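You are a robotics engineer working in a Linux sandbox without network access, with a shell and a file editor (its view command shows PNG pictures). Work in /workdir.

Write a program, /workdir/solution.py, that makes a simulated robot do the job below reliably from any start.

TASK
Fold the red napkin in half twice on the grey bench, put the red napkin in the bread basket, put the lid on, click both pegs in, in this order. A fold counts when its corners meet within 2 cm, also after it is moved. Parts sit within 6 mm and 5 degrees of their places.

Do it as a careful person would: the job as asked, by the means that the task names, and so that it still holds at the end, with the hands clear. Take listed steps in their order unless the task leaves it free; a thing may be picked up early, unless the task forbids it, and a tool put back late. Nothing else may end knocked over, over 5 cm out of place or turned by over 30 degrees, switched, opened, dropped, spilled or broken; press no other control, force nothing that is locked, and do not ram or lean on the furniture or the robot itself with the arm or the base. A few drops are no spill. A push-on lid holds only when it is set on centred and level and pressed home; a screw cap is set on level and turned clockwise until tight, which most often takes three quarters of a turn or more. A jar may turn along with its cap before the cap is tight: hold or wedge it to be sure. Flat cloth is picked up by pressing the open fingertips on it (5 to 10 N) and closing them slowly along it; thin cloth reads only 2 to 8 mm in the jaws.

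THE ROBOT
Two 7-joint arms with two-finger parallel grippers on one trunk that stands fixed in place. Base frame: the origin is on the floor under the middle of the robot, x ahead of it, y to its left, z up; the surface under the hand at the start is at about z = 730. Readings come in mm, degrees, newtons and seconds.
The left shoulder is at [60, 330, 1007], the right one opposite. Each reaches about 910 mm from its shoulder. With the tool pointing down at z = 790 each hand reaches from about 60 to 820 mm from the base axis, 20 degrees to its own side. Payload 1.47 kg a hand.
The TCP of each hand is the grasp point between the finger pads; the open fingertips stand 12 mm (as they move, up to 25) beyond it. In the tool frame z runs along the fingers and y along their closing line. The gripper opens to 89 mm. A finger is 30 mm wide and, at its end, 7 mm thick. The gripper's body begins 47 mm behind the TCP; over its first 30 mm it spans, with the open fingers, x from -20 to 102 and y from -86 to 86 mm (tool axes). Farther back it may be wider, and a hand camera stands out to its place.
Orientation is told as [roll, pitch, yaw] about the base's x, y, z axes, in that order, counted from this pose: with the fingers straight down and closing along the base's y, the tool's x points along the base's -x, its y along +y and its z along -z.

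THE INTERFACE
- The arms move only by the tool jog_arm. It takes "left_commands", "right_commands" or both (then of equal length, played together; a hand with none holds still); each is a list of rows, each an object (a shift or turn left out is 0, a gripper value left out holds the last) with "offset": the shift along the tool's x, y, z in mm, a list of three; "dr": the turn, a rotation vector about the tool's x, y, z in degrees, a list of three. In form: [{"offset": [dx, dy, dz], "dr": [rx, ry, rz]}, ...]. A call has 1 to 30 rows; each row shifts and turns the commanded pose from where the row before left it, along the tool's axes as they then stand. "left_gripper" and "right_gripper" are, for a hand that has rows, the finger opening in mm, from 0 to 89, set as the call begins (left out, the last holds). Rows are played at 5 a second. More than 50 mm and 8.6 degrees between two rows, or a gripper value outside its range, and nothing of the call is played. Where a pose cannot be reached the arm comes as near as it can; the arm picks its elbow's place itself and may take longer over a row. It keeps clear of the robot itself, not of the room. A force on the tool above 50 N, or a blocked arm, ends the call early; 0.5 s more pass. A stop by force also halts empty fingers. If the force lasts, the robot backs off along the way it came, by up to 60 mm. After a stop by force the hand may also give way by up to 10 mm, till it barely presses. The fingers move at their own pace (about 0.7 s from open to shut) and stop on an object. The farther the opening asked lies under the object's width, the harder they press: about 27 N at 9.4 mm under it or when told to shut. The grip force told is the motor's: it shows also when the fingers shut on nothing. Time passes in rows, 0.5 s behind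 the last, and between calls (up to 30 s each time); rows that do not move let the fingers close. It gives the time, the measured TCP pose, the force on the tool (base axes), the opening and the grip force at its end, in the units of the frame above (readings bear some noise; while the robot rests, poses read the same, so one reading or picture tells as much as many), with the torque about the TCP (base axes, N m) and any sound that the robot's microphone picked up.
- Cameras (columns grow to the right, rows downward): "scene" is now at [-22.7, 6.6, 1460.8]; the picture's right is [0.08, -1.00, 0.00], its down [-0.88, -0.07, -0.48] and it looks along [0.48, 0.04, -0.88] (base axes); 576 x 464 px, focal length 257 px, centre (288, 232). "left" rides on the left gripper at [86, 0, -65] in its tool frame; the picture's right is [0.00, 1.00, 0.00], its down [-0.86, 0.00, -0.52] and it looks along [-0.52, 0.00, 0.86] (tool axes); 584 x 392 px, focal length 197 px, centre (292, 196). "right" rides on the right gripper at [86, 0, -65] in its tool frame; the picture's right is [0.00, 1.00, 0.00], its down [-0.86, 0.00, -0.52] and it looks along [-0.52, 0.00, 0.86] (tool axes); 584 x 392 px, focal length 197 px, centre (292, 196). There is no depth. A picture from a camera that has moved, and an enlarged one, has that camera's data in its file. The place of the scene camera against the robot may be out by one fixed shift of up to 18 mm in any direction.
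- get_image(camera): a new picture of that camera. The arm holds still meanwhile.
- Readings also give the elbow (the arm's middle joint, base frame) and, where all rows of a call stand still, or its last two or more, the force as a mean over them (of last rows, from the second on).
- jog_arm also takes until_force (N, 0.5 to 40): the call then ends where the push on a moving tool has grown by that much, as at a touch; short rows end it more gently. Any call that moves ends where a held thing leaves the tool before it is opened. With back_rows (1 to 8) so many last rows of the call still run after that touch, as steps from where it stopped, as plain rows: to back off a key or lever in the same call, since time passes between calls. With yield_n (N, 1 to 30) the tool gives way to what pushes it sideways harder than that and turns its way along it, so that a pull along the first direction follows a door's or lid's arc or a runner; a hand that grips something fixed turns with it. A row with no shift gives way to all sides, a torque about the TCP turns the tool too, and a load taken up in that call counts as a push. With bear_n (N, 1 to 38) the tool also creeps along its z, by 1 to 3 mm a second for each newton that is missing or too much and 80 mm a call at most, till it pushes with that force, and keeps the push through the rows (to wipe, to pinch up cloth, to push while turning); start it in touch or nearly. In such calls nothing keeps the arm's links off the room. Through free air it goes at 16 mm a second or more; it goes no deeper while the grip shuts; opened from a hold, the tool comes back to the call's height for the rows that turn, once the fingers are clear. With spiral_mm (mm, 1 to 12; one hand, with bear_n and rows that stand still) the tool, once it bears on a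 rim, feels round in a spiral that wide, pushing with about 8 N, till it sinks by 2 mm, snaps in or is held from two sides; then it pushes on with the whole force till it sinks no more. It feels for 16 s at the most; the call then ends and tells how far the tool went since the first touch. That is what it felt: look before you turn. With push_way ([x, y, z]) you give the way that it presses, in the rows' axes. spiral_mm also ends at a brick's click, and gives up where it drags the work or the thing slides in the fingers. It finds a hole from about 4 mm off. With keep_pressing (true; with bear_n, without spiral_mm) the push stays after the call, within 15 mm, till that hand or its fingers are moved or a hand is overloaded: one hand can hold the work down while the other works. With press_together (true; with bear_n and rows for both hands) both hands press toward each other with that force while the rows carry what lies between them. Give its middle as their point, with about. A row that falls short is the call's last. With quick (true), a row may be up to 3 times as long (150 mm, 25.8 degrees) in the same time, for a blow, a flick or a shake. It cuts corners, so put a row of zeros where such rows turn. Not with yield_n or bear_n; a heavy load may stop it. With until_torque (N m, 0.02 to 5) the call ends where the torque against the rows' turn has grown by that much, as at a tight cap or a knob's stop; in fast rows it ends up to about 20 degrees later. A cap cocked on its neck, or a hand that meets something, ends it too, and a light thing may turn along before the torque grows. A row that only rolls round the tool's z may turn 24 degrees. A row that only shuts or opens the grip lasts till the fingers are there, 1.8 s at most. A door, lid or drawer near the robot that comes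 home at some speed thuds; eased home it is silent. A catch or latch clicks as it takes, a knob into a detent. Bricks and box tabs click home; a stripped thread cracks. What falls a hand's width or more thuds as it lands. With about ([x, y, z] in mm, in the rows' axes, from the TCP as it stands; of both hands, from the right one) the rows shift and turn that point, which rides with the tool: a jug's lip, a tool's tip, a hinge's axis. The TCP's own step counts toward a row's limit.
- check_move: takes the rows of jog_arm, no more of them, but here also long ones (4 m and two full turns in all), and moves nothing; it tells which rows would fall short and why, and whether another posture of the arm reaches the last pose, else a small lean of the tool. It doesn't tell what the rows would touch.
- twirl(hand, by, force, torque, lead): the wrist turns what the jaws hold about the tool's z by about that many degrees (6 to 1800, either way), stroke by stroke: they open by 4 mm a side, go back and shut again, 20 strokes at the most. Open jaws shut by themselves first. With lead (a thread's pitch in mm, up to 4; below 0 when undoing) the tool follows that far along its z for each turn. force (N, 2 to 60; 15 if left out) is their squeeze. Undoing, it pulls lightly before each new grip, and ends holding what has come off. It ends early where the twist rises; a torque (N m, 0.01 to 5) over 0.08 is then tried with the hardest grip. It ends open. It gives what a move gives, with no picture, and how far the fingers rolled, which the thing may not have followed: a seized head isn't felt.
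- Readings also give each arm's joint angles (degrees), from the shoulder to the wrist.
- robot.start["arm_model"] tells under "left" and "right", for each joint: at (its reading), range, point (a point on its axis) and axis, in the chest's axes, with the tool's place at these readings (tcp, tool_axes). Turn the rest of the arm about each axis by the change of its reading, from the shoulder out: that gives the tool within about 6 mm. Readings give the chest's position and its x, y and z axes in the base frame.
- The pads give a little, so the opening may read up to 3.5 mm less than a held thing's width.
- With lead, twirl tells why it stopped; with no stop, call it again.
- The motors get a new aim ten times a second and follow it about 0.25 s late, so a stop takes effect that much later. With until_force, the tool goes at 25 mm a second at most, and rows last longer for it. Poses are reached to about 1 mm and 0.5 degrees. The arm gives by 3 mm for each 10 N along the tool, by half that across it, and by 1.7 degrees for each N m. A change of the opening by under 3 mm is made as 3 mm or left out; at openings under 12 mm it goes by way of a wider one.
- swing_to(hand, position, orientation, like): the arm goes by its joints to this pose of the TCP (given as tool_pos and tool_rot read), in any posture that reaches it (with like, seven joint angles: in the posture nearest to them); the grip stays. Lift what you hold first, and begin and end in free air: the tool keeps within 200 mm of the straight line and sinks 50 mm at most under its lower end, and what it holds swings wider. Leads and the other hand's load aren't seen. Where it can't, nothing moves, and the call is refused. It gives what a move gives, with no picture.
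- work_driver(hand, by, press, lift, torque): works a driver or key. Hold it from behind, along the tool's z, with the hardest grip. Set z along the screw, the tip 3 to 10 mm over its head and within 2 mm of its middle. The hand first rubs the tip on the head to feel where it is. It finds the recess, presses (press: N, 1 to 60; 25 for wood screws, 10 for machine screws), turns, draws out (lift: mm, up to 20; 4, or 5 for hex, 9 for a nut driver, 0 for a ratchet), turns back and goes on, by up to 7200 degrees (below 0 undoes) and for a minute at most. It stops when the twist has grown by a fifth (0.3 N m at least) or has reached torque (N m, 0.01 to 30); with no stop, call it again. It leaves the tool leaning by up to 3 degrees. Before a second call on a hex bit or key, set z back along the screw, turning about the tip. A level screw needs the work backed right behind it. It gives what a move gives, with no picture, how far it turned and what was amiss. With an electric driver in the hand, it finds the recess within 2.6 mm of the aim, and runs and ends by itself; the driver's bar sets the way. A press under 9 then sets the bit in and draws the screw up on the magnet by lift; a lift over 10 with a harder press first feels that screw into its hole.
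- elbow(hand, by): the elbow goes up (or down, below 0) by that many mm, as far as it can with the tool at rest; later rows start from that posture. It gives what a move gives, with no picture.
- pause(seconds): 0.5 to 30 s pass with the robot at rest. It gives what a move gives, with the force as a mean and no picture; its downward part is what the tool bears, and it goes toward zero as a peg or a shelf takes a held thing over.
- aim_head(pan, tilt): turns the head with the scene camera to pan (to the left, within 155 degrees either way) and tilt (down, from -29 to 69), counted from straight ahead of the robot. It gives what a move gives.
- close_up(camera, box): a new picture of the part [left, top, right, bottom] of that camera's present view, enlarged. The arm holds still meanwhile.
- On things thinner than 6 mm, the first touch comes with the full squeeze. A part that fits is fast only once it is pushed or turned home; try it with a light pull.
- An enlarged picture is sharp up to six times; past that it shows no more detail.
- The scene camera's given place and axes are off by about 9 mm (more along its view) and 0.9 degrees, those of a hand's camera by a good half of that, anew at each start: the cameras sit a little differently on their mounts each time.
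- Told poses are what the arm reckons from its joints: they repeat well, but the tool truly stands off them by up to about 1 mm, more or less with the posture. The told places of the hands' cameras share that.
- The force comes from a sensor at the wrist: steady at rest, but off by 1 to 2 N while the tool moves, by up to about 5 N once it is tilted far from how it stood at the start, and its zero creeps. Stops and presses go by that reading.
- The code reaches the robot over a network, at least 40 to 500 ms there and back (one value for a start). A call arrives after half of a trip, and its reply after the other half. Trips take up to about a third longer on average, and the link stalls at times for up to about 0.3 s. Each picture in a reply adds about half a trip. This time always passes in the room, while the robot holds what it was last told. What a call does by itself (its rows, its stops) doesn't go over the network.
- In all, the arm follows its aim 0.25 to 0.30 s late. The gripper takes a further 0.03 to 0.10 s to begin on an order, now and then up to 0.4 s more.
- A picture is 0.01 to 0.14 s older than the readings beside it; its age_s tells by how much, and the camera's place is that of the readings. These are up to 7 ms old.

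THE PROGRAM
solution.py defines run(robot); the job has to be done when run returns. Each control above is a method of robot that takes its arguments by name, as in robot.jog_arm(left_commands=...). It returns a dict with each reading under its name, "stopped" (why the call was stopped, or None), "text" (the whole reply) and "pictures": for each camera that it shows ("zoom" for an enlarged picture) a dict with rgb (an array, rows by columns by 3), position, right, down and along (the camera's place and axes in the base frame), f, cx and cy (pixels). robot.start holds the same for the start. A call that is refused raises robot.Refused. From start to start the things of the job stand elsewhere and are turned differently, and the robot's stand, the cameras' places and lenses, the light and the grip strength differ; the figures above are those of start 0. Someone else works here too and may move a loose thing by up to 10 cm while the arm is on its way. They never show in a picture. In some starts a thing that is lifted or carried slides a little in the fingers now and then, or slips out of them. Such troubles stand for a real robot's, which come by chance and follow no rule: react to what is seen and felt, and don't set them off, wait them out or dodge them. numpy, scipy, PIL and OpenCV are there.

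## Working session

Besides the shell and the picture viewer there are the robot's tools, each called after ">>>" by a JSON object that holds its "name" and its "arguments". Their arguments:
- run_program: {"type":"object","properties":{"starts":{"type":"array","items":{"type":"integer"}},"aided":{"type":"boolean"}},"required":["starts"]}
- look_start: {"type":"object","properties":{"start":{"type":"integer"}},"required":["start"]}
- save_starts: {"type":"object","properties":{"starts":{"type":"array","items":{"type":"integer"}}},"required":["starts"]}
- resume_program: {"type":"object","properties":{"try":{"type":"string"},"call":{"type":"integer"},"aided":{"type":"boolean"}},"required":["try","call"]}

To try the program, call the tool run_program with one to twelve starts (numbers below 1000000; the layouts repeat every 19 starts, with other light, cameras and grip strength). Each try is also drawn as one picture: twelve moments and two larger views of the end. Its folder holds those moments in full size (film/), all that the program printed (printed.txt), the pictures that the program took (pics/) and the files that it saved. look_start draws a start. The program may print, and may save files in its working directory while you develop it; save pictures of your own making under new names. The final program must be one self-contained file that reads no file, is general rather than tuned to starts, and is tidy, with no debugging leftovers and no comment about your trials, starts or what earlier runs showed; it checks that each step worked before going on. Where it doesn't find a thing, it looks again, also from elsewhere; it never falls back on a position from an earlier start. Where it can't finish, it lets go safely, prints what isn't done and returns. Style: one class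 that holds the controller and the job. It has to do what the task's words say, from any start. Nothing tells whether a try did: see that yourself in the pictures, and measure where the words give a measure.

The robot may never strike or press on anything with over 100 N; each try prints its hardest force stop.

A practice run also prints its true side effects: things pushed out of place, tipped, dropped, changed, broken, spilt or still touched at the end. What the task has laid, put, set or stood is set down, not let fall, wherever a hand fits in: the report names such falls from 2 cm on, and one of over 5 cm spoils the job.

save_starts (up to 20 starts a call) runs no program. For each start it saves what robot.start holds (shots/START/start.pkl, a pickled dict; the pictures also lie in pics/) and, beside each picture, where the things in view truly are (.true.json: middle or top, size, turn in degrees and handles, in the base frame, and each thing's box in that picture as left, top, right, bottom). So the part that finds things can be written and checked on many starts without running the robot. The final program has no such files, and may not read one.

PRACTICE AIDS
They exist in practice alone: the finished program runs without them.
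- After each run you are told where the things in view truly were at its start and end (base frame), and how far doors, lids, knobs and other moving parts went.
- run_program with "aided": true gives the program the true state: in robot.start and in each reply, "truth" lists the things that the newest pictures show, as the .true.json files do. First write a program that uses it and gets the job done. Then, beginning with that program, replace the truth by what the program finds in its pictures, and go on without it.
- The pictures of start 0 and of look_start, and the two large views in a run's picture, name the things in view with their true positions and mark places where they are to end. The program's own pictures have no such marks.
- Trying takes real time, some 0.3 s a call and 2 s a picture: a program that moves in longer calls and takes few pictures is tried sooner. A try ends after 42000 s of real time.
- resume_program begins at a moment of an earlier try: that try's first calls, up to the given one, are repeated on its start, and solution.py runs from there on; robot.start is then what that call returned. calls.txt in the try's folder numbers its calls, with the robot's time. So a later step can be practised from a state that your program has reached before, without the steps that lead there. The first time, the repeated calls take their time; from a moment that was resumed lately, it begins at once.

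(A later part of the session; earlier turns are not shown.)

```bash
cd /workdir; cat src/e_rigid.py src/g_job.py
```

```text
    # ------------------------------------------------------------ the lid

    def let_go(self, hand, opening, rise=60.):
        """Open a little and rise."""
        self.hold([hand], 1, grip=opening)
        pose = self.pose(hand)
        self.go({hand: [shifted(pose, -25 * pose.axes[:, 2]), self.hover(hand, pose, rise, opening)]}, step=25.)

    def take_knob(self, hand, pose, opening):
        """Come down on the lid's knob and close on it. Gives the pose at which it was taken."""
        self.go({hand: shifted(pose, UP * 22)}, grip=opening)
        if self.move({hand: pose}, step=6., until_force=8):
            raise RuntimeError('the fingers landed on the knob')
        self.hold([hand], 1, grip=0)
        if not 12 < self.opening(hand) < 36:
            raise RuntimeError('the knob was missed')
        self.taken[hand] = self.pose(hand)
        return self.pose(hand)

    def carry_lid(self, hand, centre, yaw=None, level=0.):
        """Take the lid by its knob and set it down at centre, with its holes along yaw, so high over the bench."""
        lid = self.lid
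        yaw = lid.yaw if yaw is None else yaw
        options = [(wrist_yaw(hand, lid.centre, lid.yaw + 90 + a), wrist_yaw(hand, centre, yaw + 90 + b))
                   for a in (0, 180) for b in (0, 180)]
        (pick_yaw, _), (put_yaw, _) = min(options, key=lambda o: max(o[0][1], o[1][1], 110) + .3 * abs(o[0][0] - o[1][0]))
        pick = self.aim(hand, at(lid.centre, KNOB_GRIP), pick_yaw, 50)
        self.travel({hand: shifted(pick, UP * 75)}, grip=50, settle=1)
        view = self.picture(hand)
        pair = find_hole_pair(view, lid.centre, TAB_TOP, LID_HOLE)
        seen = pair.centre if pair else find_knob(view, lid.centre, 40)
        if seen is None or norm(at(seen) - lid.centre) > 10:
            raise RuntimeError('the lid is no longer where it was')
        held = self.take_knob(hand, shifted(pick, (pair or lid).centre - lid.centre), 50)
        put = make_pose(at(centre, held.tip[2] - BENCH_Z + level), put_yaw, spin(UP * (put_yaw - pick_yaw)) @ held.lean)
        self.make_room(hand, centre)
        self.go({hand: shifted(held, UP * 75)}, step=20.)
        self.go({hand: make_pose(at(centre, KNOB_GRIP + 75), put.yaw, put.lean)}, step=30.)
        if self.opening(hand) < 12:
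            raise RuntimeError('the lid slipped out')
        self.travel({hand: shifted(put, UP * 26)}, height=put.tip[2] + 26 - BENCH_Z)
        for force in (4, 6, 8):
            self.move({hand: shifted(put, -UP * 5)}, step=4., until_force=force)
            if self.pose(hand).tip[2] < put.tip[2] + 7 or not level:
                break
        else:
            raise RuntimeError('the lid does not sink onto the basket')
        lid.centre, lid.yaw, lid.level = at(centre), yaw, level + TAB_TOP
        self.let_go(hand, 50)

    def lid_spot(self):
        """A place for the lid that both hands reach."""
        near = (self.basket.centre[:2] + vec(0, 330) + vec(self.wall - 380, 0)) / 2
        for room in (175, 160, 145):
            spot = self.free_spot(HANDS, room, lambda xy: np.linalg.norm(xy - near, axis=1), [self.lid], 140, 180)
            if spot is not None:
                return spot
        raise RuntimeError('there is no room to set the lid down')

    def measure_lid(self, hand):
        """Measure the lid. One that lies askew on something is set down flat instead."""
        if self.locate(hand, self.lid):
            return
        views = [self.look(hand, at(self.lid.centre + vec(x, 0, 0), 50), 260, 330) for x in (-110, 20)]
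        knobs = [find_knob(view, self.lid.centre, 170) for view in views]
        if any(knob is None for knob in knobs):
            raise RuntimeError("the lid's knob is not seen")
        knob, spot = meeting_point(views, knobs), self.lid_spot()
        pick = self.aim(hand, knob + UP * (KNOB_GRIP - KNOB_MIDDLE), bearing(outward(hand, knob)) + 180, 64)
        self.travel({hand: shifted(pick, UP * 50)}, grip=64)
        held = self.take_knob(hand, pick, 64)
        self.taken[hand] = make_pose(at(spot, KNOB_GRIP), held.yaw, held.lean)
        self.make_room(hand, spot)
        raise RuntimeError('the lid lies askew')

    # ------------------------------------------------------------ the pegs

    def examine(self, hand, peg):
        """Look at a peg from close above. Gives the peg as it lies now."""
        centre = peg.centre
        for _ in range(3):
            found = self.note_pegs(self.look(hand, centre, 60, 200, pitch=0., grip=40), make_grid(centre, 60, .5))
            if found and min(norm(peg.centre - centre) for peg in found) < 30:
                return min(found, key=lambda peg: norm(peg.centre - centre))
            found = found or self.note_pegs(self.look(hand, centre, 190, 380), make_grid(centre, 190, 1.2))
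            if not found:
                break
            centre = min((peg.centre for peg in found), key=lambda place: norm(place - centre))
        raise RuntimeError('a peg is no longer where it was')

    def peg_grips(self, hand, peg, by_pin=False):
        """Ways to take a lying peg as (cost, pose, opening), best first: across its head, or else by its ends."""
        kinds = [(offset, askew, 38 + abs(askew) / 4, abs(offset + 11) + abs(askew) / 2)
                 for offset in (-19, -11, -3, 3) for askew in (0, -12, 12)]
        kinds += [(0, 90 + askew, 58, 25 + abs(askew)) for askew in (0, -6, 6)]
        kinds = [(offset, turn + flip, opening, cost) for offset, turn, opening, cost in kinds for flip in (0, 180)]
        grips = []
        for offset, turn, opening, cost in [(PIN_GRIP, 180, 26, 0)] if by_pin else kinds:
            yaw = bearing(peg.way) + turn
            tip = at(peg.centre + offset * peg.way, 5)
            pitch = self.aim(hand, tip, yaw, opening, uneven=7.).lean @ heading(yaw)
            pose = self.aim(hand, tip + .18 * pitch * heading(yaw), yaw, opening, uneven=7.)
            sink = min(fingertips(pose, width)[:, 2].min() for width in (opening, opening - 14)) - BENCH_Z - 1.5
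            pose = shifted(pose, -UP * sink)
            cost += self.strain(hand, pose, opening, [peg]) + .03 * wrist_yaw(hand, pose.tip, yaw)[1]
            grips.append((cost + by_pin * 2 * norm(pose.lean), pose, opening))
        return sorted(grips, key=lambda grip: grip[0])

    def take_peg(self, hand, peg, pose, opening):
        """Close a hand on a lying peg. Gives the pose at which it was taken."""
        self.make_room(hand, pose.tip)
        self.travel({hand: shifted(pose, -pose.axes[:, 2] * 28)}, grip=opening, height=80.)
        if self.move({hand: pose}, step=6., until_force=8) and self.pose(hand).tip[2] > pose.tip[2] + 4:
            raise RuntimeError('the fingers landed on something beside the peg')
        self.hold([hand], 1, grip=40 if opening > 50 else 0)
        if not self.holding(hand):
            raise RuntimeError('the peg was missed')
        self.pegs = [other for other in self.pegs if other is not peg]
        self.taken[hand] = self.pose(hand)
        return self.pose(hand)

    def move_peg(self, hand, peg, spot):
        """Bring a peg to spot, its pin away from the robot; one that lies by the wall is only drawn off it."""
        _, pose, opening = self.peg_grips(hand, peg)[0]
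        held = self.take_peg(hand, peg, pose, opening)
        if opening > 50:
            spot, rotation = peg.centre - vec(85, 0, 0), np.eye(3)
            self.go({hand: shifted(held, vec(-85, 0, 1.5))}, step=12.)
        else:
            middle = bearing(outward(hand, spot)) + 180
            turns = [wrap(way - bearing(peg.way)) + lap for way in (0, 45, -45, 90) for lap in (-360, 0, 360)]
            turn = next((turn for turn in turns if abs(held.yaw + turn - middle) < 140), middle - held.yaw)
            rotation = spin(UP * turn)
            put = make_pose(at(spot, PEG_RADIUS) + rotation @ (held.tip - peg.centre), held.yaw + turn, rotation @ held.lean)
            self.make_room(hand, spot)
            self.travel({hand: shifted(put, UP * 10)}, height=self.headroom(held.tip, spot))
            if not self.holding(hand):
                raise RuntimeError('the peg slipped out')
            self.move({hand: shifted(put, -UP * 1.5)}, step=4., until_force=3)
        self.let_go(hand, opening)
        self.pegs.append(SimpleNamespace(centre=at(spot, PEG_RADIUS), way=rotation @ peg.way, whole=True))
        return self.pegs[-1]

    def lay_peg(self, hand, peg):
        """Lay down a peg that stands on its head."""
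        way = unit(at((self.wall - BENCH_DEPTH / 2, 0)) - at(peg.centre))
        pose = self.aim(hand, at(peg.centre, 8), bearing(way), 44)
        held = self.take_peg(hand, peg, pose, 44)
        tilted = make_pose(at(peg.centre + 40 * way, 22), held.yaw, -way * 45)
        self.go({hand: [shifted(held, UP * 25), shifted(tilted, UP * 12)]}, step=20.)
        self.move({hand: shifted(tilted, -UP * 12)}, step=4., until_force=3)
        self.let_go(hand, 44)

    def headroom(self, start, end):
        """How high fingertips have to pass between two places."""
        points = np.linspace(start, end, 30)
        return 105. if min(weave_distance(points, thing).min() for thing in (self.lid, self.basket)) < 70 else 38.

    def fetch_peg(self):
        """Take a loose peg by its pin with the left hand."""
        if not self.pegs:
            raise RuntimeError('no loose peg is seen')
        peg = min(self.pegs, key=lambda peg: self.peg_grips('left', peg, by_pin=True)[0][0])
        for _ in range(5):
            hand = 'left' if peg.centre[1] > -100 else 'right'
            peg = self.examine(hand, peg)
            if not peg.whole:
                self.lay_peg(hand, peg)
                continue
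            cost, pose, opening = self.peg_grips('left', peg, by_pin=True)[0]
            if hand == 'left' and cost < 12:
                return self.take_peg(hand, peg, pose, opening)
            near = (peg.centre[:2] + 2 * vec(self.wall - 320, 130)) / 3
            spot = self.free_spot({hand, 'left'}, 70, lambda xy: np.linalg.norm(xy - near, axis=1), [peg], edge=130, back=200)
            peg = self.move_peg(hand, peg, spot)
        raise RuntimeError('the peg does not lie so that its pin can be taken')

    def hand_over(self, insert, seat):
        """Pass the peg, held by its pin, to the right hand, so that it hangs upright at the pose insert."""
        head_way = unit((0, -1, 1))
        place = vec(min(self.wall - 300, 540), max(self.basket.centre[1] + 380, 40), BENCH_Z + 75)
        give = make_pose(place, 270, (0, -45, 0))
        top = place - give.axes[:, 2] * (PEG_RADIUS - 1.5) + head_way * (PIN_GRIP + PEG_LENGTH / 2)
        frame = tool_axes(180, (0, 45, 0)) @ tool_axes(insert.yaw).T
        take = make_pose(top + frame @ (insert.tip - seat), *yaw_and_lean(frame @ insert.axes))
        take.yaw = wrist_yaw('right', take.tip, take.yaw)[0]
        self.travel({'left': give, 'right': shifted(take, head_way * 60)}, grip={'left': 0, 'right': 40}, height=75.)
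        if not self.holding('left'):
            raise RuntimeError('the peg slipped out')
        self.go({'left': give, 'right': shifted(take, head_way * 22)}, settle=1)
        if self.move({'right': take}, step=6., until_force=6):
            raise RuntimeError('the right hand met the peg end on')
        self.hold(['right'], 1, grip=0)
        if not 14 < self.opening('right') < 25:
            raise RuntimeError('the right hand missed the peg')
        self.taken['right'] = self.peg_home = make_pose(at(place + vec(0, -60, 0), 24), take.yaw, take.lean)
        self.peg_ready = True
        self.hold(['left'], 1, grip=40)
        self.go({'left': shifted(give, -give.axes[:, 2] * 60)}, step=20., settle=1)

    def hole_pose(self, hole, outside, height, opening):
        """The right hand's pose so far outside and over the top of a seated peg, closing along the lid's rim."""
        out = unit(at(hole) - self.basket.centre)
        poses = [self.aim('right', at(hole, PEG_TOP + height) + outside * out, bearing(way), opening) for way in (out, -out)]
        return min(poses, key=lambda pose: self.strain('right', pose, opening, [self.basket, self.lid]))

    def stand_peg(self, index):
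        """Stand a peg in one of the holes, through the lid's tab."""
        hole, sightings = self.seats[index], []
        if not self.holding('right'):
            self.fetch_peg()
            self.hand_over(self.hole_pose(hole, 3, -HEAD_GRIP, 40), at(hole, PEG_TOP))
        middle = bearing(outward('right', hole)) + 180
        for yaw in sorted((middle - 90, middle + 90), key=lambda yaw: abs(yaw - self.pose('right').yaw)):
            sightings += find_holes(self.look('right', hole, 35, 200, yaw, 0.), hole, BLOCK_TOP, BASKET_HOLE, 25)[:1]
        if len(sightings) < 2 or norm(sightings[0][1] - sightings[1][1]) > 8:
            raise RuntimeError('the hole for the peg is not seen')
        self.seats[index] = (sightings[0][1] + sightings[1][1]) / 2
        insert = self.hole_pose(self.seats[index], 3, -HEAD_GRIP, 40)
        self.travel({'right': shifted(insert, UP * 30)}, height=110., settle=1)
        if not self.holding('right'):
            raise RuntimeError('the peg slipped out')
        self.peg_ready = self.snapped = False
        self.move({'right': shifted(insert, UP * 2)}, step=4., until_force=10)
        if self.pose('right').tip[2] - insert.tip[2] > 11:
            self.hold(['right'], 3, bear_n=10, spiral_mm=4)
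        pose = self.pose('right')
        if pose.tip[2] - insert.tip[2] > 11:
            self.go({'right': shifted(pose, UP * 30)}, step=15.)
            raise RuntimeError('the peg does not enter its hole')
        self.seats[index] += (pose.tip - insert.tip) * vec(1, 1, 0)
        self.let_go('right', 40, 38.)

    def press_peg(self, index):
        """Press a standing peg with closed fingers. Gives by how much it is higher than a seated one in the end.

        A slow push would tip the basket, so the pushes are short, each a little deeper than the last.
        """
        pose = self.hole_pose(self.seats[index], 0, 0, 0)
        inward, seated, proud = -outward('right', pose.tip), skimming(pose, 0, 0).tip[2], np.inf
        self.hold(['right'], 1, grip=0)
        self.travel({'right': skimming(pose, 0, 18)}, height=PEG_TOP + 28, settle=1)
        for depth in (14, 21, 25, 29, 33, 37, 37, 0):
            touched = self.move({'right': shifted(pose, -UP * 4)}, step=3., until_force=2)
            top = self.pose('right')
            proud = top.tip[2] - seated if touched else np.inf
            if not (touched and depth) or proud < (4 if self.snapped else 1.5):
                break
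            self.move({'right': shifted(top, 2 * inward - 2.5 * UP)}, settle=1)
            top = self.pose('right')
            self.move({'right': [shifted(top, depth * (BEND * inward - UP)), shifted(top, 2.5 * UP - 2 * inward),
                                 shifted(top, 12 * UP - 2 * inward)]}, limit=True)
        self.go({'right': self.hover('right', pose, 50, 0)})
        return proud

    def pull_peg(self, index):
        """Try a standing peg with a light pull. Gives whether it is fast; a loose one comes out and stays in the hand."""
        pose = self.hole_pose(self.seats[index], 3, 3 - HEAD_GRIP, 50)
        self.travel({'right': shifted(pose, UP * 32)}, grip=50, height=PEG_TOP + 20, settle=3)
        idle = self.force('right')[2]
        self.move({'right': pose}, step=5., until_force=6)
        self.hold(['right'], 1, grip=0)
        held = self.pose('right')
        self.move({'right': shifted(held, UP * 22)}, step=6., settle=3)
        if self.force('right')[2] > idle - .9:
            self.taken['right'] = self.peg_home
            return False
        self.move({'right': held}, step=6., settle=1)
        self.let_go('right', 50, 38.)
        return True

    def peg_stands(self, index):
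        """Whether a peg's head shows over one of the holes."""
        top = at(self.seats[index], PEG_TOP + 4)
        grid = make_grid(top, 40, .7)
        head = colours(*top_view(self.look('right', top, 50, 200, pitch=0.), grid, PEG_TOP + 4)).peg
        return head[np.linalg.norm(grid.xy - top[:2], axis=-1) < 12].mean() > .35

    # ------------------------------------------------------------ the job

    def advance_napkin(self):
        """Look at the napkin and do what it needs next. Gives whether it lies folded in the basket."""
        self.ease_arms()
        napkin, last, self.last = self.view_napkin(), self.last, None
        limit, open_way = min(18 + self.redone, 21), heading(FIRST_FOLD * (self.folds == 1))
        if weave_distance(self.heap, self.basket).min() < -12:
            self.stowed = self.folds == 2 and self.stowed_miss() < limit + 1
            if not self.stowed:
                self.redone, self.folds = self.redone + 1, 0
                self.fetch_napkin(napkin)
        elif not self.folds:
            self.prepare_napkin(napkin, last)
        elif fold_miss(napkin, open_way, self.folds) > limit:
            side, self.redone, self.folds = heading(FIRST_FOLD if self.folds == 1 else 45), self.redone + 1, 0
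            self.spread(napkin, find_holds(napkin, side), top_only=True)
        elif self.folds == 1:
            self.fold_again(napkin)
            self.folds = 2
        else:
            self.locate('right', self.basket)
            self.put_napkin(napkin)
        return self.stowed

    def prepare_napkin(self, napkin, last):
        """Take one step toward a napkin that lies flat on a clear bench, and fold it once when it does."""
        if self.clear_zone(napkin):
            return
        line, ear, area = find_middle_line(napkin), find_dog_ear(napkin), napkin.area / NAPKIN ** 2
        if line:
            top = -unit(line.way + across(line.way))
            curled = next((out for out, most in ((top, 7.5), (-top, 12)) if self.curl(napkin, out) > most + 1.5 * self.flips), None)
            if curled is None:
                self.fold_once(line)
                self.folds, self.passes, self.area, self.way = 1, 0, .5, None
            else:
                self.flips += 1
                self.spread(napkin, corner_holds(napkin, curled), flip=True)
        elif last == 'spread' and area > .6:
            self.smooth(napkin, -self.way)
        elif ear is not None:
            self.spread(napkin, corner_holds(napkin, ear), flip=self.curl(napkin, ear) > 9 or self.passes > 5 and self.chance.random() < .4)
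        else:
            before, self.area = self.area, area
            self.spread(napkin, find_holds(napkin), top_only=area < min(.7, before + .06))

    def put_lid(self):
        """Bring the lid onto the basket, by way of a place that both hands reach. Gives whether it is seated."""
        self.heap = self.lane = np.zeros((0, 2))
        self.ease_arms()
        if self.lid.level > TAB_TOP:
            self.measure_lid('right')
            self.basket.centre, self.basket.yaw = self.lid.centre, self.lid.yaw
            self.seats = [at(hole, BLOCK_TOP) for hole in self.lid.holes]
            return True
        if norm((self.lid.centre - SHOULDER['right'])[:2]) > 690:
            self.measure_lid('left')
            self.carry_lid('left', self.lid_spot(), self.basket.yaw)
        else:
            if not self.locate('right', self.basket):
                raise RuntimeError("the basket's holes are not seen")
            self.measure_lid('right')
            self.carry_lid('right', self.basket.centre, self.basket.yaw, BLOCK_TOP)
        return False

    def click_peg(self, index):
        """Stand a peg in a hole, unless one stands there, and click it home."""
        self.ease_arms()
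        if not (self.mishaps and not self.holding('right') and self.peg_stands(index)):
            self.stand_peg(index)
        proud = self.press_peg(index)
        if not (self.snapped and proud < 4 or self.pull_peg(index) and proud < 2):
            raise RuntimeError('the peg does not click in')
        self.snapped = False
        return True

    def put_back(self, hands):
        """Set down what these hands hold, where they took it, and open them."""
        homes = {hand: self.taken[hand] for hand in hands if hand in self.taken and self.opening(hand) > .6}
        self.taken = {hand: pose for hand, pose in self.taken.items() if hand not in hands}
        if homes:
            self.travel({hand: shifted(pose, UP * 24) for hand, pose in homes.items()}, height=130.)
            self.move({hand: shifted(pose, UP * 1) for hand, pose in homes.items()}, step=5., until_force=4)
        self.hold(hands, 1, grip={hand: min(max(self.opening(hand) + 18, 40), 89) for hand in hands})
        self.go({hand: self.hover(hand, self.pose(hand), 60, 60) for hand in hands}, step=25., within=40.)

    def recover(self):
        """Empty the hands, but for a peg that is ready for its hole, and map the bench anew."""
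        self.peg_ready = self.peg_ready and self.holding('right')
        if self.mount:
            self.put_back(HANDS[:1] if self.peg_ready else HANDS)
            self.rest(*HANDS)
            self.ease_arms()
        else:
            self.calibrate()
            for hand in HANDS:
                self.straighten(hand)
        self.survey((0, -50, 40)[self.mishaps % 3])
        if not self.stowed:
            self.plan_zone()
        self.lost = False

    def work(self, step, rounds):
        """Repeat a step till it says that its part is done, and recover from what goes wrong. Gives whether it is."""
        self.mishaps = 0
        for _ in range(rounds):
            try:
                if self.lost:
                    self.recover()
                if step():
                    return True
            except (RuntimeError, self.robot.Refused) as trouble:
                print('Trying again:', trouble)
                self.lost, self.mishaps = True, self.mishaps + 1
        return False

    def run(self):
        parts = [('fold the napkin twice and put it in the basket', self.advance_napkin, 50), ('put the lid on', self.put_lid, 14),
                 ('click the first peg in', lambda: self.click_peg(0), 8), ('click the second peg in', lambda: self.click_peg(1), 8)]
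        while parts and self.work(*parts[0][1:]):
            parts.pop(0)
        try:
            if parts:
                self.put_back(HANDS)
            self.rest(*HANDS)
        except (RuntimeError, self.robot.Refused) as trouble:
            print('The hands are not drawn back:', trouble)
        print('Not done: ' + '; '.join(part[0] for part in parts) if parts else 'The job is done.')


def run(robot):
    Job(robot).run()
```

```bash
cd /workdir; cat src/f_cloth.py
```

```text
    # ------------------------------------------------------------ room for the napkin

    def plan_zone(self):
        """Choose where the napkin is spread, between the basket and the lid, and the way in which it enters the basket."""
        xy, near = self.bench_grid(4.).xy.reshape(-1, 2), self.wall - BENCH_DEPTH
        right = xy[weave_distance(xy, self.basket) < 0, 1].max()
        left = xy[weave_distance(xy, self.lid) < 0, 1].min()
        x, y = max(near + 185, 370 + near / 2), max(right + 195, min(0, left - 230))
        if self.rack and self.rack.centre[1] - 46 < y + 195:
            y = max(self.rack.centre[1] - 241, (right + self.rack.centre[1] - 46) / 2)
        self.zone = at((x, y))
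        entries = [heading(self.basket.yaw + turn) for turn in (0, 90, 180, 270)]
        approach = lambda entry: np.array([self.basket.centre - u * entry + v * across(entry)
                                           for u in range(190, 370, 15) for v in range(-90, 91, 15)])
        self.entry = min(entries, key=lambda entry: norm(approach(entry).mean(0) - self.zone) + self.off_bench(approach(entry)))
        self.lane = np.vstack([xy[(abs(xy[:, 1] - y) < 205) & (xy[:, 0] < x + 270)][::7], approach(self.entry)[:, :2]])

    def off_bench(self, points):
        """By how much points come too near to the bench's edge or to the wall."""
        return max(0, self.wall - BENCH_DEPTH + 15 - points[:, 0].min(), points[:, 0].max() - self.wall + 15)

    def view_napkin(self):
        """Map the napkin from above, wherever it lies."""
        centre = at(self.heap.mean(0)) if len(self.heap) else self.zone
        for _ in range(3):
            hand = hand_for(centre)
            other = HANDS[hand == 'left']
            self.travel({hand: self.viewpoint(hand, centre, 480), other: self.rest_pose(other)}, settle=2)
            view, grid = self.picture(hand, centre, 245), make_grid(centre, (290, 250), 1.2)
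            napkin = map_napkin(view, grid)
            if napkin and napkin.whole:
                self.heap = grid.xy[napkin.mask][::40]
                self.note_pegs(view, grid)
                self.check_weaves(view, napkin)
                return napkin
            points = find_napkin(self.picture(hand), self.bench_grid())
            if not len(points):
                break
            centre = at((points.min(0) + points.max(0)) / 2)
        raise RuntimeError('the napkin is not seen')

    def clear_zone(self, napkin):
        """Move one thing that is in the napkin's way, if there is any. Gives whether there was."""
        if weave_distance(self.lane, self.lid).min() < 0:
            spot = self.free_spot(['left'], 168, lambda xy: np.linalg.norm(xy - self.lid.centre[:2], axis=1), [self.lid], 135, 170)
            if spot is not None:
                self.measure_lid('left')
                self.carry_lid('left', spot)
                return True
        room = lambda peg, points: np.linalg.norm(points - peg.centre[:2], axis=1).min()
        pegs = [peg for peg in self.pegs if room(peg, self.lane) < 35 or room(peg, self.heap) < 50]
        if not pegs:
            return False
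        peg = max(pegs, key=lambda peg: room(peg, self.heap))
        if room(peg, self.heap) < 32:
            self.uncover(napkin, peg)
            return True
        hand = 'left' if norm((peg.centre - SHOULDER['left'])[:2]) < 690 or peg.centre[1] > 0 else 'right'
        peg = self.examine(hand, peg)
        if not peg.whole:
            self.lay_peg(hand, peg)
            return True
        spot = self.free_spot([hand], 48, lambda xy: np.linalg.norm(xy - peg.centre[:2], axis=1), [peg], 80, 150)
        if spot is None:
            raise RuntimeError('there is no room for a peg')
        self.move_peg(hand, peg, spot)
        return True

    def uncover(self, napkin, peg):
        """Lift the napkin off a peg that it touches."""
        away = unit(napkin.centre - at(peg.centre))
        inner = self.heap[np.linalg.norm(self.heap - peg.centre[:2], axis=1) > 55]
        place = at(inner[np.argmin(np.linalg.norm(inner - (peg.centre + 45 * away)[:2], axis=1))])
        hand = 'left' if place[1] > -20 else 'right'
        pose = min((self.cloth_pose(hand, place, bearing(away) + turn) for turn in (0, 180)), key=lambda pose: self.strain(hand, pose, 50))
        self.make_room(hand, place)
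        self.pinch({hand: pose}, 50, 8)
        pull = 95 * away
        pull[0] = max(pull[0], min(0, self.wall - BENCH_DEPTH + 150 - place[0]))
        self.go({hand: [shifted(pose, UP * height + share * pull) for height, share in ((60, .25), (60, .9), (25, 1))]}, step=25.)
        self.let_go(hand, 60, 90.)

    # ------------------------------------------------------------ holding cloth

    def cloth_pose(self, hand, place, yaw, leans=(), uneven=1.):
        """A pose with both fingertips about level that leans at least as far as each of leans says."""
        pose = self.aim(hand, place, yaw, 50, uneven)
        lean = pose.lean
        for least in leans:
            lean = lean + max(0, norm(least) - lean @ unit(least)) * unit(least)
        return make_pose(place, pose.yaw, lean)

    def press(self, poses, opening, force):
        """Set the fingertips on the napkin and bear on it."""
        low = {hand: skimming(pose, opening, 2) for hand, pose in poses.items()}
        self.travel({hand: shifted(pose, UP * 22) for hand, pose in low.items()}, grip=opening, height=95.)
        self.move(low, step=6., until_force=force)
        for _ in range(5):
            self.hold(poses, 2, bear_n=force)
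            if all(self.force(hand)[2] > force / 2 for hand in poses):
                break

    def pinch(self, poses, opening, force):
        """Press the open fingertips on the napkin and close them along it."""
        self.press(poses, opening, force)
        if self.hold(poses, 1, grip=0, bear_n=force, limit=True):
            self.hold(poses, 1, grip=0, bear_n=force)
        self.taken.update(poses)
        self.move({hand: shifted(self.pose(hand), UP * 12) for hand in poses})
        if not all(.6 < self.opening(hand) < 17 for hand in poses):
            raise RuntimeError('the napkin was not caught')

    def pair_poses(self, centre, height, gap, askew, turn=0., pitch=0., uneven=40.):
        """Both hands side by side about centre, facing along turn, the fingers pitched that way.

        They close across the line between them, cameras outside, but for the turn that askew gives for each.
        """
        ways = {hand: -SIDE[hand] * heading(turn + 90) for hand in HANDS}
        return {hand: self.cloth_pose(hand, at(centre - way * gap / 2, height), bearing(way) + askew[hand],
                                      [lean_apart(gap) * way, pitch * heading(turn)], uneven) for hand, way in ways.items()}

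    def both(self, stations, **options):
        """Take both hands through pairs of poses."""
        self.go({hand: [station[hand] for station in stations] for hand in HANDS}, within=25., **options)

    # ------------------------------------------------------------ spreading the napkin

    def pair_grips(self, holds, inset):
        """Ways for both hands to take two holds, so far inside the edge, with their costs."""
        places = [hold.place if hold.inward is None else hold.place + min(10 + inset, 30) * hold.corner * hold.way + inset * hold.inward
                  for hold in holds]
        line = places[0] - places[1]
        turn, gap = wrap(bearing(line) - 90), norm(line)
        if abs(turn) > 105 or min(place[0] for place in places) < self.wall - BENCH_DEPTH + 15:
            return
        for flipped in [()] + [('left',), ('right',)] * (gap > 225) + [HANDS] * (gap > 290):
            cost, poses, turned = .2 * max(0, abs(turn) - 55) + 3 * len(flipped), {}, {}
            for hand, hold, place in zip(HANDS, holds, places):
                turned[hand] = -SIDE[hand] * 180 * (hand in flipped)
                square, middle = 180 + SIDE[hand] * 90 + turn, bearing(outward(hand, place)) + 180
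                bent, most = wrap(bearing(hold.way) - square), np.clip(gap - 110, 15, 65)
                yaw = np.clip(square + np.clip(bent, -most, most) + turned[hand], middle - 160, middle + 160)
                poses[hand] = self.cloth_pose(hand, place, yaw, [lean_apart(gap) * heading(yaw - turned[hand])])
                cost += .5 * abs(square + bent + turned[hand] - yaw) + self.strain(hand, shifted(poses[hand], UP * 3), 50)
                cost += 3 * max(0, abs(square - turn + turned[hand] - 180 + SIDE[hand] * 30) - 160)
            left, right = (hull(poses[hand], 50) @ unit(line) for hand in HANDS)
            cost += 5 * max(0, 10 - left.min() + right.max())
            spare = sum(min(10 + inset, 30) if hold.corner else 17 for hold in holds)
            yield cost, SimpleNamespace(poses=poses, askew=turned, reach=NAPKIN - 4 - spare, edge=holds[0].inward is not None)

    def choose_holds(self, napkin, pairs, inset):
        """The best grip on a pair of holds, if any, and the way along x to lay the napkin with the same face down.

        An edge that led the last time is passed over. Chance helps after many passes.
        """
        choices = []
        for merit, holds in sorted(pairs, key=lambda pair: -pair[0])[:25]:
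            merit += 20 * (self.passes > 4) * self.chance.random()
            for a, b in (holds, holds[::-1]):
                way = 1 if (napkin.centre - a.place) @ across(a.place - b.place) > 0 else -1
                again = way == self.way and unit(a.place - b.place)[1] > .8
                choices += [(merit - cost - 25 * again, grip, way) for cost, grip in self.pair_grips((a, b), inset)]
        return max(choices, key=lambda choice: choice[0])[1:] if choices else (None, 0)

    def spread(self, napkin, pairs, top_only=False, flip=False):
        """Lift the napkin with both hands, draw it taut and lay it out with a long drag.

        A pinch astride the edge takes all layers there; one that is set inside it takes only the top layer.
        """
        inset = 38 if top_only else 10
        grip, way = self.choose_holds(napkin, pairs, inset)
        self.passes += 1
        if grip is None:
            return self.fetch_napkin(napkin)
        gap = norm(grip.poses['left'].tip - grip.poses['right'].tip)
        pair = lambda x, height, gap: self.pair_poses(vec(x, self.zone[1], 0), height, gap, grip.askew)
        length, far = NAPKIN - 10 + 35 * (gap < 230), min(790, self.wall - 110)
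        near = self.wall - BENCH_DEPTH + (20 + inset if grip.edge and gap > 270 else 150)
        way = 1 if far - near < NAPKIN - 30 else -way if flip else way
        end = max(self.zone[0] + (190 if grip.edge else 150) * way, near)
        start, top = np.clip(end - way * (length + 70), 270, far), length + 20
        self.pinch(grip.poses, 50, 8)
        lifted = pair(start, top, gap)
        stations = [{hand: self.hover(hand, self.pose(hand), 50, 0) for hand in HANDS}]
        for share in (.25, .5, .75):
            poses = {hand: between(stations[0][hand], lifted[hand], share) for hand in HANDS}
            apart = poses['left'].tip - poses['right'].tip
            poses = {hand: shifted(pose, SIDE[hand] * (gap * unit(apart) - apart) / 2) for hand, pose in poses.items()}
            back = max((self.hover(hand, pose, 0, 0).tip - pose.tip for hand, pose in poses.items()), key=norm)
            stations.append({hand: self.hover(hand, shifted(pose, back), 0, 0) for hand, pose in poses.items()})
        self.heap, self.way = self.zone[None, :2], way
        self.both(stations + [lifted], step=35.)
        if gap < grip.reach - 8 and all(self.opening(hand) > .6 for hand in HANDS):
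            self.move(pair(start, top, grip.reach + 6), step=10., until_force=3.5)
            gap = min(norm(self.pose('left').tip - self.pose('right').tip) - 3, grip.reach)
        else:
            self.hold(HANDS, 4)
        path = (start + way * 50, top - 35), (start + way * (top - 60), 45), (end, 14)
        self.both([pair(x, height, gap) for x, height in path], step=35.)
        self.hold(HANDS, 1, grip=60)
        self.both([pair(end + way * 10, 70, gap)])
        self.last = 'spread'

    def smooth(self, napkin, way):
        """Press on one edge of the napkin and draw it that way along x, which rolls out what lies folded under it."""
        inner = napkin.grid.xy[morph(napkin.mask, cv2.MORPH_ERODE, 14 / napkin.grid.step)]
        ends = {hand: inner[np.argmax(inner @ vec(way, SIDE[hand] * .5))] for hand in HANDS}
        line = ends['left'] - ends['right']
        places = {hand: inner[np.argmin(np.linalg.norm(inner - ends[hand] + SIDE[hand] * .12 * line - vec(5 * way, 0), axis=1))] for hand in HANDS}
        line, middle = at(places['left']) - at(places['right']), at(places['left'] + places['right']) * vec(.5, .5, 1)
        goal = middle + vec(100 * way, np.clip(self.zone[1] - napkin.centre[1], -20, 20), 0)
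        goal[0] = np.clip(goal[0], max(self.wall - BENCH_DEPTH + 20, 290), min(self.wall - 100, 830))
        pair = lambda middle, line: self.pair_poses(middle, 0, norm(line), dict.fromkeys(HANDS, 0), bearing(line) - 90)
        first, last = pair(middle, line), pair(goal, norm(line) * unit(line * vec(.4, 1, 0)))
        if line[1] < 130 or abs(line[0]) > 90 or any(self.strain(hand, poses[hand], 0) > 30 for poses in (first, last) for hand in HANDS):
            return
        self.press(first, 0, 4)
        self.move({hand: shifted(self.pose(hand), last[hand].tip - first[hand].tip) for hand in HANDS}, step=12., bear_n=4)
        self.go({hand: self.hover(hand, self.pose(hand), 50, 0) for hand in HANDS}, within=25.)
        self.heap = self.zone[None, :2]

    def curl(self, napkin, out):
        """How high the spread napkin's corner that points along out stands, judged by a second, slanting look."""
        tip = farthest(napkin, out)
        over = tip - 210 * out
        hand = hand_for(over)
        yaw = min((bearing(out) + 90, bearing(out) - 90), key=lambda yaw: wrist_yaw(hand, over, yaw)[1])
        self.make_room(hand, over + vec(0, -SIDE[hand] * 100, 0))
        self.travel({hand: self.viewpoint(hand, over, 190, yaw, 20.)}, settle=2)
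        view = self.picture(hand, tip, 80)
        slanted = map_napkin(view, make_grid(tip - 25 * out, 90, 1.2))
        if slanted is None:
            raise RuntimeError("the napkin's corner is not seen")
        slopes = [(tip - place) @ out / (place[2] - BENCH_Z) for place in (view.place, napkin.seen_from)]
        return 2 + (farthest(slanted, out) - tip) @ out / (slopes[0] - slopes[1])

    # ------------------------------------------------------------ folding

    def crowding(self, points):
        """How badly cloth at these points would meet things or leave the bench (0: not at all)."""
        return 4 * max(15 - self.clearance(points).min(), self.off_bench(points))

    def lay_fold(self, poses, wanted, turn, askew, pitch):
        """Lift the napkin by the ridge that both hands hold, and lay both halves down together.

        The fold leads, against the way turn, and the napkin's middle ends near the place wanted.
        """
        def laid(goal, along, height, share=1.):
            return self.pair_poses(goal - along * heading(turn), height, gap, askew, turn, pitch * share)

        def cost(goal):
            stations = laid(goal, -140, 170, .4), laid(goal, -5, 45), laid(goal, end, low), laid(goal, 95, low, .7)
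            return (.1 * norm(goal - wanted) + self.crowding(goal + swept)
                    + sum(self.strain(hand, pose, wide) for poses in stations for hand, pose in poses.items()))

        left, right = (at(poses[hand].tip) for hand in HANDS)
        gap, centre, first = norm(left - right), (left + right) / 2, wrap(bearing(left - right) - 90)
        wide, hang, end = 44 - pitch / 3.5, (NAPKIN - RIDGE) / 2, 88 - RIDGE / 2
        low = max(10, 7 + max(BENCH_Z - hull(pose, wide)[:, 2].min() for pose in laid(wanted, end, 0).values()))
        swept = np.array([u * heading(turn) + v * (gap / 2 + 25) * heading(turn + 90)
                          for u in range(-90, 140, 20) for v in np.linspace(-1, 1, 15)])
        goal = min((wanted + vec(x, y, 0) for x in range(-100, 61, 20) for y in range(-60, 61, 20)), key=cost)
        start = goal + 140 * heading(turn)
        stations = [self.pair_poses(centre + share * (start - centre), hang + 34, gap, askew, first + share * (turn - first))
                    for share in (0, .33, .67, 1)]
        self.heap = goal[None, :2]
        self.both([{hand: shifted(pose, UP * 100) for hand, pose in poses.items()}] + stations, step=25., settle=4)
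        self.hanging()
        path = (-135, hang + 14, .4), (-85, hang - 16, .7), (end - 70, 45), (end - 25, max(30, low)), (end, low)
        self.both([laid(goal, *step) for step in path], step=25.)
        self.hold(HANDS, 1, grip=wide)
        self.both([laid(goal, 95, low, .7), laid(goal, 105, 80, .3)], step=20.)

    def hanging(self):
        if min(self.opening(hand) for hand in HANDS) < .6:
            raise RuntimeError('the napkin slipped out')

    def ridge_poses(self, left, right, askew):
        """Both hands closing across the line through two places on the bench."""
        return self.pair_poses((left + right) / 2, 0, norm(left - right), askew, wrap(bearing(left - right) - 90), uneven=0.)

    def fold_once(self, line):
        """Pinch up the middle line of the spread napkin and fold it there."""
        askew, self.stripe = {'left': -180, 'right': 0}, line.stripe
        poses = self.ridge_poses(*(line.ends[hand] - 20 * SIDE[hand] * line.way - 1.5 * across(line.way) for hand in HANDS), askew)
        self.pinch(poses, RIDGE, 8)
        self.lay_fold(poses, self.zone + vec(10, 0, 0), FIRST_FOLD, askew, 0)

    def off_middle(self, place, way):
        """How far to the left of a place on its fold the halved napkin's middle lies, by the stripes under the right hand."""
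        napkin = map_napkin(self.picture('right', place, 65), make_grid(place, 75, 1.))
        offset = find_stripe(napkin, place, way) - self.stripe if napkin else np.inf
        if abs(offset) > 13:
            raise RuntimeError("the napkin's middle is not where it was seen")
        return offset

    def unpinch(self, height):
        """Set down the ridge that the right hand holds so high, and spread it again."""
        self.move({'right': shifted(self.pose('right'), -UP * height)}, step=4., until_force=6)
        self.hold(['right'], 2, bear_n=10)
        self.hold(['right'], 4, grip=RIDGE, bear_n=10)

    def pinch_fold(self, pose, way):
        """Pinch both layers of the halved napkin where they are joined; a pinch that takes only one is spread again."""
        for outward_by in (0, 2, -3):
            self.pinch({'right': shifted(pose, -outward_by * way)}, RIDGE, 12)
            if self.opening('right') > 2.6:
                return
            self.unpinch(12)
        raise RuntimeError('only one layer of the napkin was caught')

    def fold_again(self, napkin):
        """Fold the halved napkin across its middle.

        A pinch takes both layers only where they are joined. So the right hand pinches the fold and draws
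        it aside, which raises a ridge in both layers. The left fingers, low and a little open, keep that
        ridge on the middle line and then close on it.
        """
        centre, way, _ = bounding_box(napkin, FIRST_FOLD)
        fold, askew = edge_middle(napkin, centre, -way) + 17 * way, dict.fromkeys(HANDS, 0)
        poses = self.ridge_poses(fold + RIDGE_GAP * way, fold, askew)
        self.travel({hand: shifted(pose, UP * 45) for hand, pose in poses.items()}, {'left': GUIDE, 'right': RIDGE}, settle=2)
        middle = self.off_middle(fold, way) * across(way)
        left, right = skimming(shifted(poses['left'], middle), GUIDE, 5), shifted(poses['right'], middle - 1.5 * across(way))
        self.go({'left': left}, step=12.)
        self.pinch_fold(right, way)
        self.go({'left': [left, shifted(left, -DRAW * way), shifted(left, 2 * UP - DRAW * way)],
                 'right': [shifted(right, 5 * UP - drawn * way) for drawn in (0, DRAW, DRAW)]}, step=8., settle=1)
        self.hold(['left'], 1, grip=0)
        if not 2.6 < self.opening('left') < 8:
            self.let_go('left', RIDGE)
            self.unpinch(5)
            raise RuntimeError('the ridge in the napkin was missed')
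        poses = {hand: shifted(pose, middle - DRAW * way) for hand, pose in poses.items()}
        self.taken.update(poses)
        self.lay_fold(poses, self.zone + vec(85, 0, 0), 0, askew, 40)

    # ------------------------------------------------------------ into the basket, and out of it

    def scoop(self, pose, out):
        """Push the napkin's edge up against the inner finger, which stands still at pose.

        The hand tilts as it closes, so that the outer finger stays on the bench. A poor hold is spread again.
        """
        def posed(width):
            tilt = np.degrees(np.arcsin(STACK / (max(width, 24) + 7)))
            return make_pose(pose.tip + max(width, 6) / 2 * out, pose.yaw, pose.lean - tilt * out)

        def slide(width, step):
            goal = posed(width)
            goal.tip[2] = self.pose('right').tip[2]
            self.move({'right': goal}, step, width, settle=1, bear_n=12)

        self.press({'right': posed(SCOOP + 6)}, SCOOP + 6, 12)
        for width in np.arange(26, SCOOP, 12)[::-1]:
            slide(width, 10.)
        slide(0, 3.)
        self.move({'right': shifted(self.pose('right'), UP * 12)}, settle=1)
        if not 2.2 < self.opening('right') < 15:
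            self.move({'right': shifted(self.pose('right'), -UP * 12)}, step=4., until_force=6)
            slide(SCOOP + 6, 5.)
            raise RuntimeError('not all layers of the napkin were caught')
        self.taken['right'] = posed(0)

    def put_napkin(self, napkin):
        """Take the twice folded napkin by its last fold, which holds all layers, and draw it over a side of the basket into it."""
        centre, way, _ = bounding_box(napkin, 0)
        out, basket = -way, self.basket.centre
        self.entry = entry = heading(bearing(self.entry) + wrap(self.basket.yaw - bearing(self.entry), 90))
        place, turn = edge_middle(napkin, centre, out) - SCOOP * out, wrap(bearing(entry) - bearing(out))
        arm = norm(place - centre)
        easiest = 180 + (bearing(outward('right', place)) + bearing(outward('right', basket)) - turn) / 2
        yaw = easiest + wrap(bearing(out) + 90 - easiest, 180)
        pick, ready = self.cloth_pose('right', place, yaw, uneven=0.), basket - (200 + arm) * entry

        def stations(path):
            return [make_pose(tip, pick.yaw + turned, self.cloth_pose('right', tip, yaw + turned, [lean * entry], 40.).lean)
                    for tip, turned, lean in path]

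        def middle(share):
            return centre + 90 * share * (1 - share) * out + share ** 2 * (ready - centre)

        self.make_room('right', place)
        self.scoop(pick, out)
        self.go({'right': stations((at(middle(share) + arm * heading(bearing(out) + share * turn), 22), share * turn, 0)
                                   for share in np.linspace(0, 1, 9))}, step=22.)
        self.heap = basket[None, :2]
        path = (-185, 85, 0), (-110, 95, 0), (-40, 75, 0), (30, 50, 5), (110 - SCOOP, 25, 10), (95 - SCOOP, 10, 10)
        self.go({'right': stations((at(basket + along * entry, height), turn, lean) for along, height, lean in path)}, step=22.)
        self.let_go('right', 40, 90.)

    def stowed_miss(self):
        """About how far the corners of the napkin in the basket lie from each other."""
        centre = at(self.basket.centre, 10)
        napkin = map_napkin(self.look('right', centre, 170, 400), make_grid(centre, 190, 1.2), 10.)
        inside = napkin and box_distance(napkin.outline, centre, self.basket.yaw, (BASKET_INNER, BASKET_INNER)).max() < 8
        return fold_miss(napkin, -self.entry, 2) if inside else np.inf

    def fetch_napkin(self, napkin):
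        """Bring a napkin that lies in or on the basket back to the bench."""
        inner = napkin.grid.xy[morph(napkin.mask, cv2.MORPH_ERODE, 12 / napkin.grid.step)][::7]
        depth = box_distance(inner, self.basket.centre, self.basket.yaw, (BASKET_INNER, BASKET_INNER))
        place = at(inner[np.argmax(np.minimum(abs(depth + 10), 70) - 20 * (depth > 0) + .02 * inner[:, 1])])
        inside = weave_distance(place, self.basket) < 0
        poses = [self.cloth_pose('right', at(place, 4 * inside), self.basket.yaw + turn) for turn in (0, 90, 180, 270)]
        pose = min(poses, key=lambda pose: self.strain('right', shifted(pose, UP * 3), 50, [self.basket] * int(inside))
                   + .1 * wrist_yaw('right', place, pose.yaw)[1])
        self.make_room('right', self.zone + vec(0, 60, 0))
        self.pinch({'right': pose}, 50, 8)
        self.taken['right'] = self.cloth_pose('right', self.zone, pose.yaw)
        stations = [self.hover('right', pose, 150, 0), self.aim('right', at(self.zone + vec(100, -40, 0), 330), pose.yaw),
                    self.aim('right', at(self.zone + vec(60, 0, 0), 200), pose.yaw), self.aim('right', at(self.zone - vec(70, 0, 0), 18), pose.yaw)]
        self.heap = self.zone[None, :2]
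        self.go({'right': stations}, step=30., within=25.)
        self.let_go('right', 60, 90.)
```

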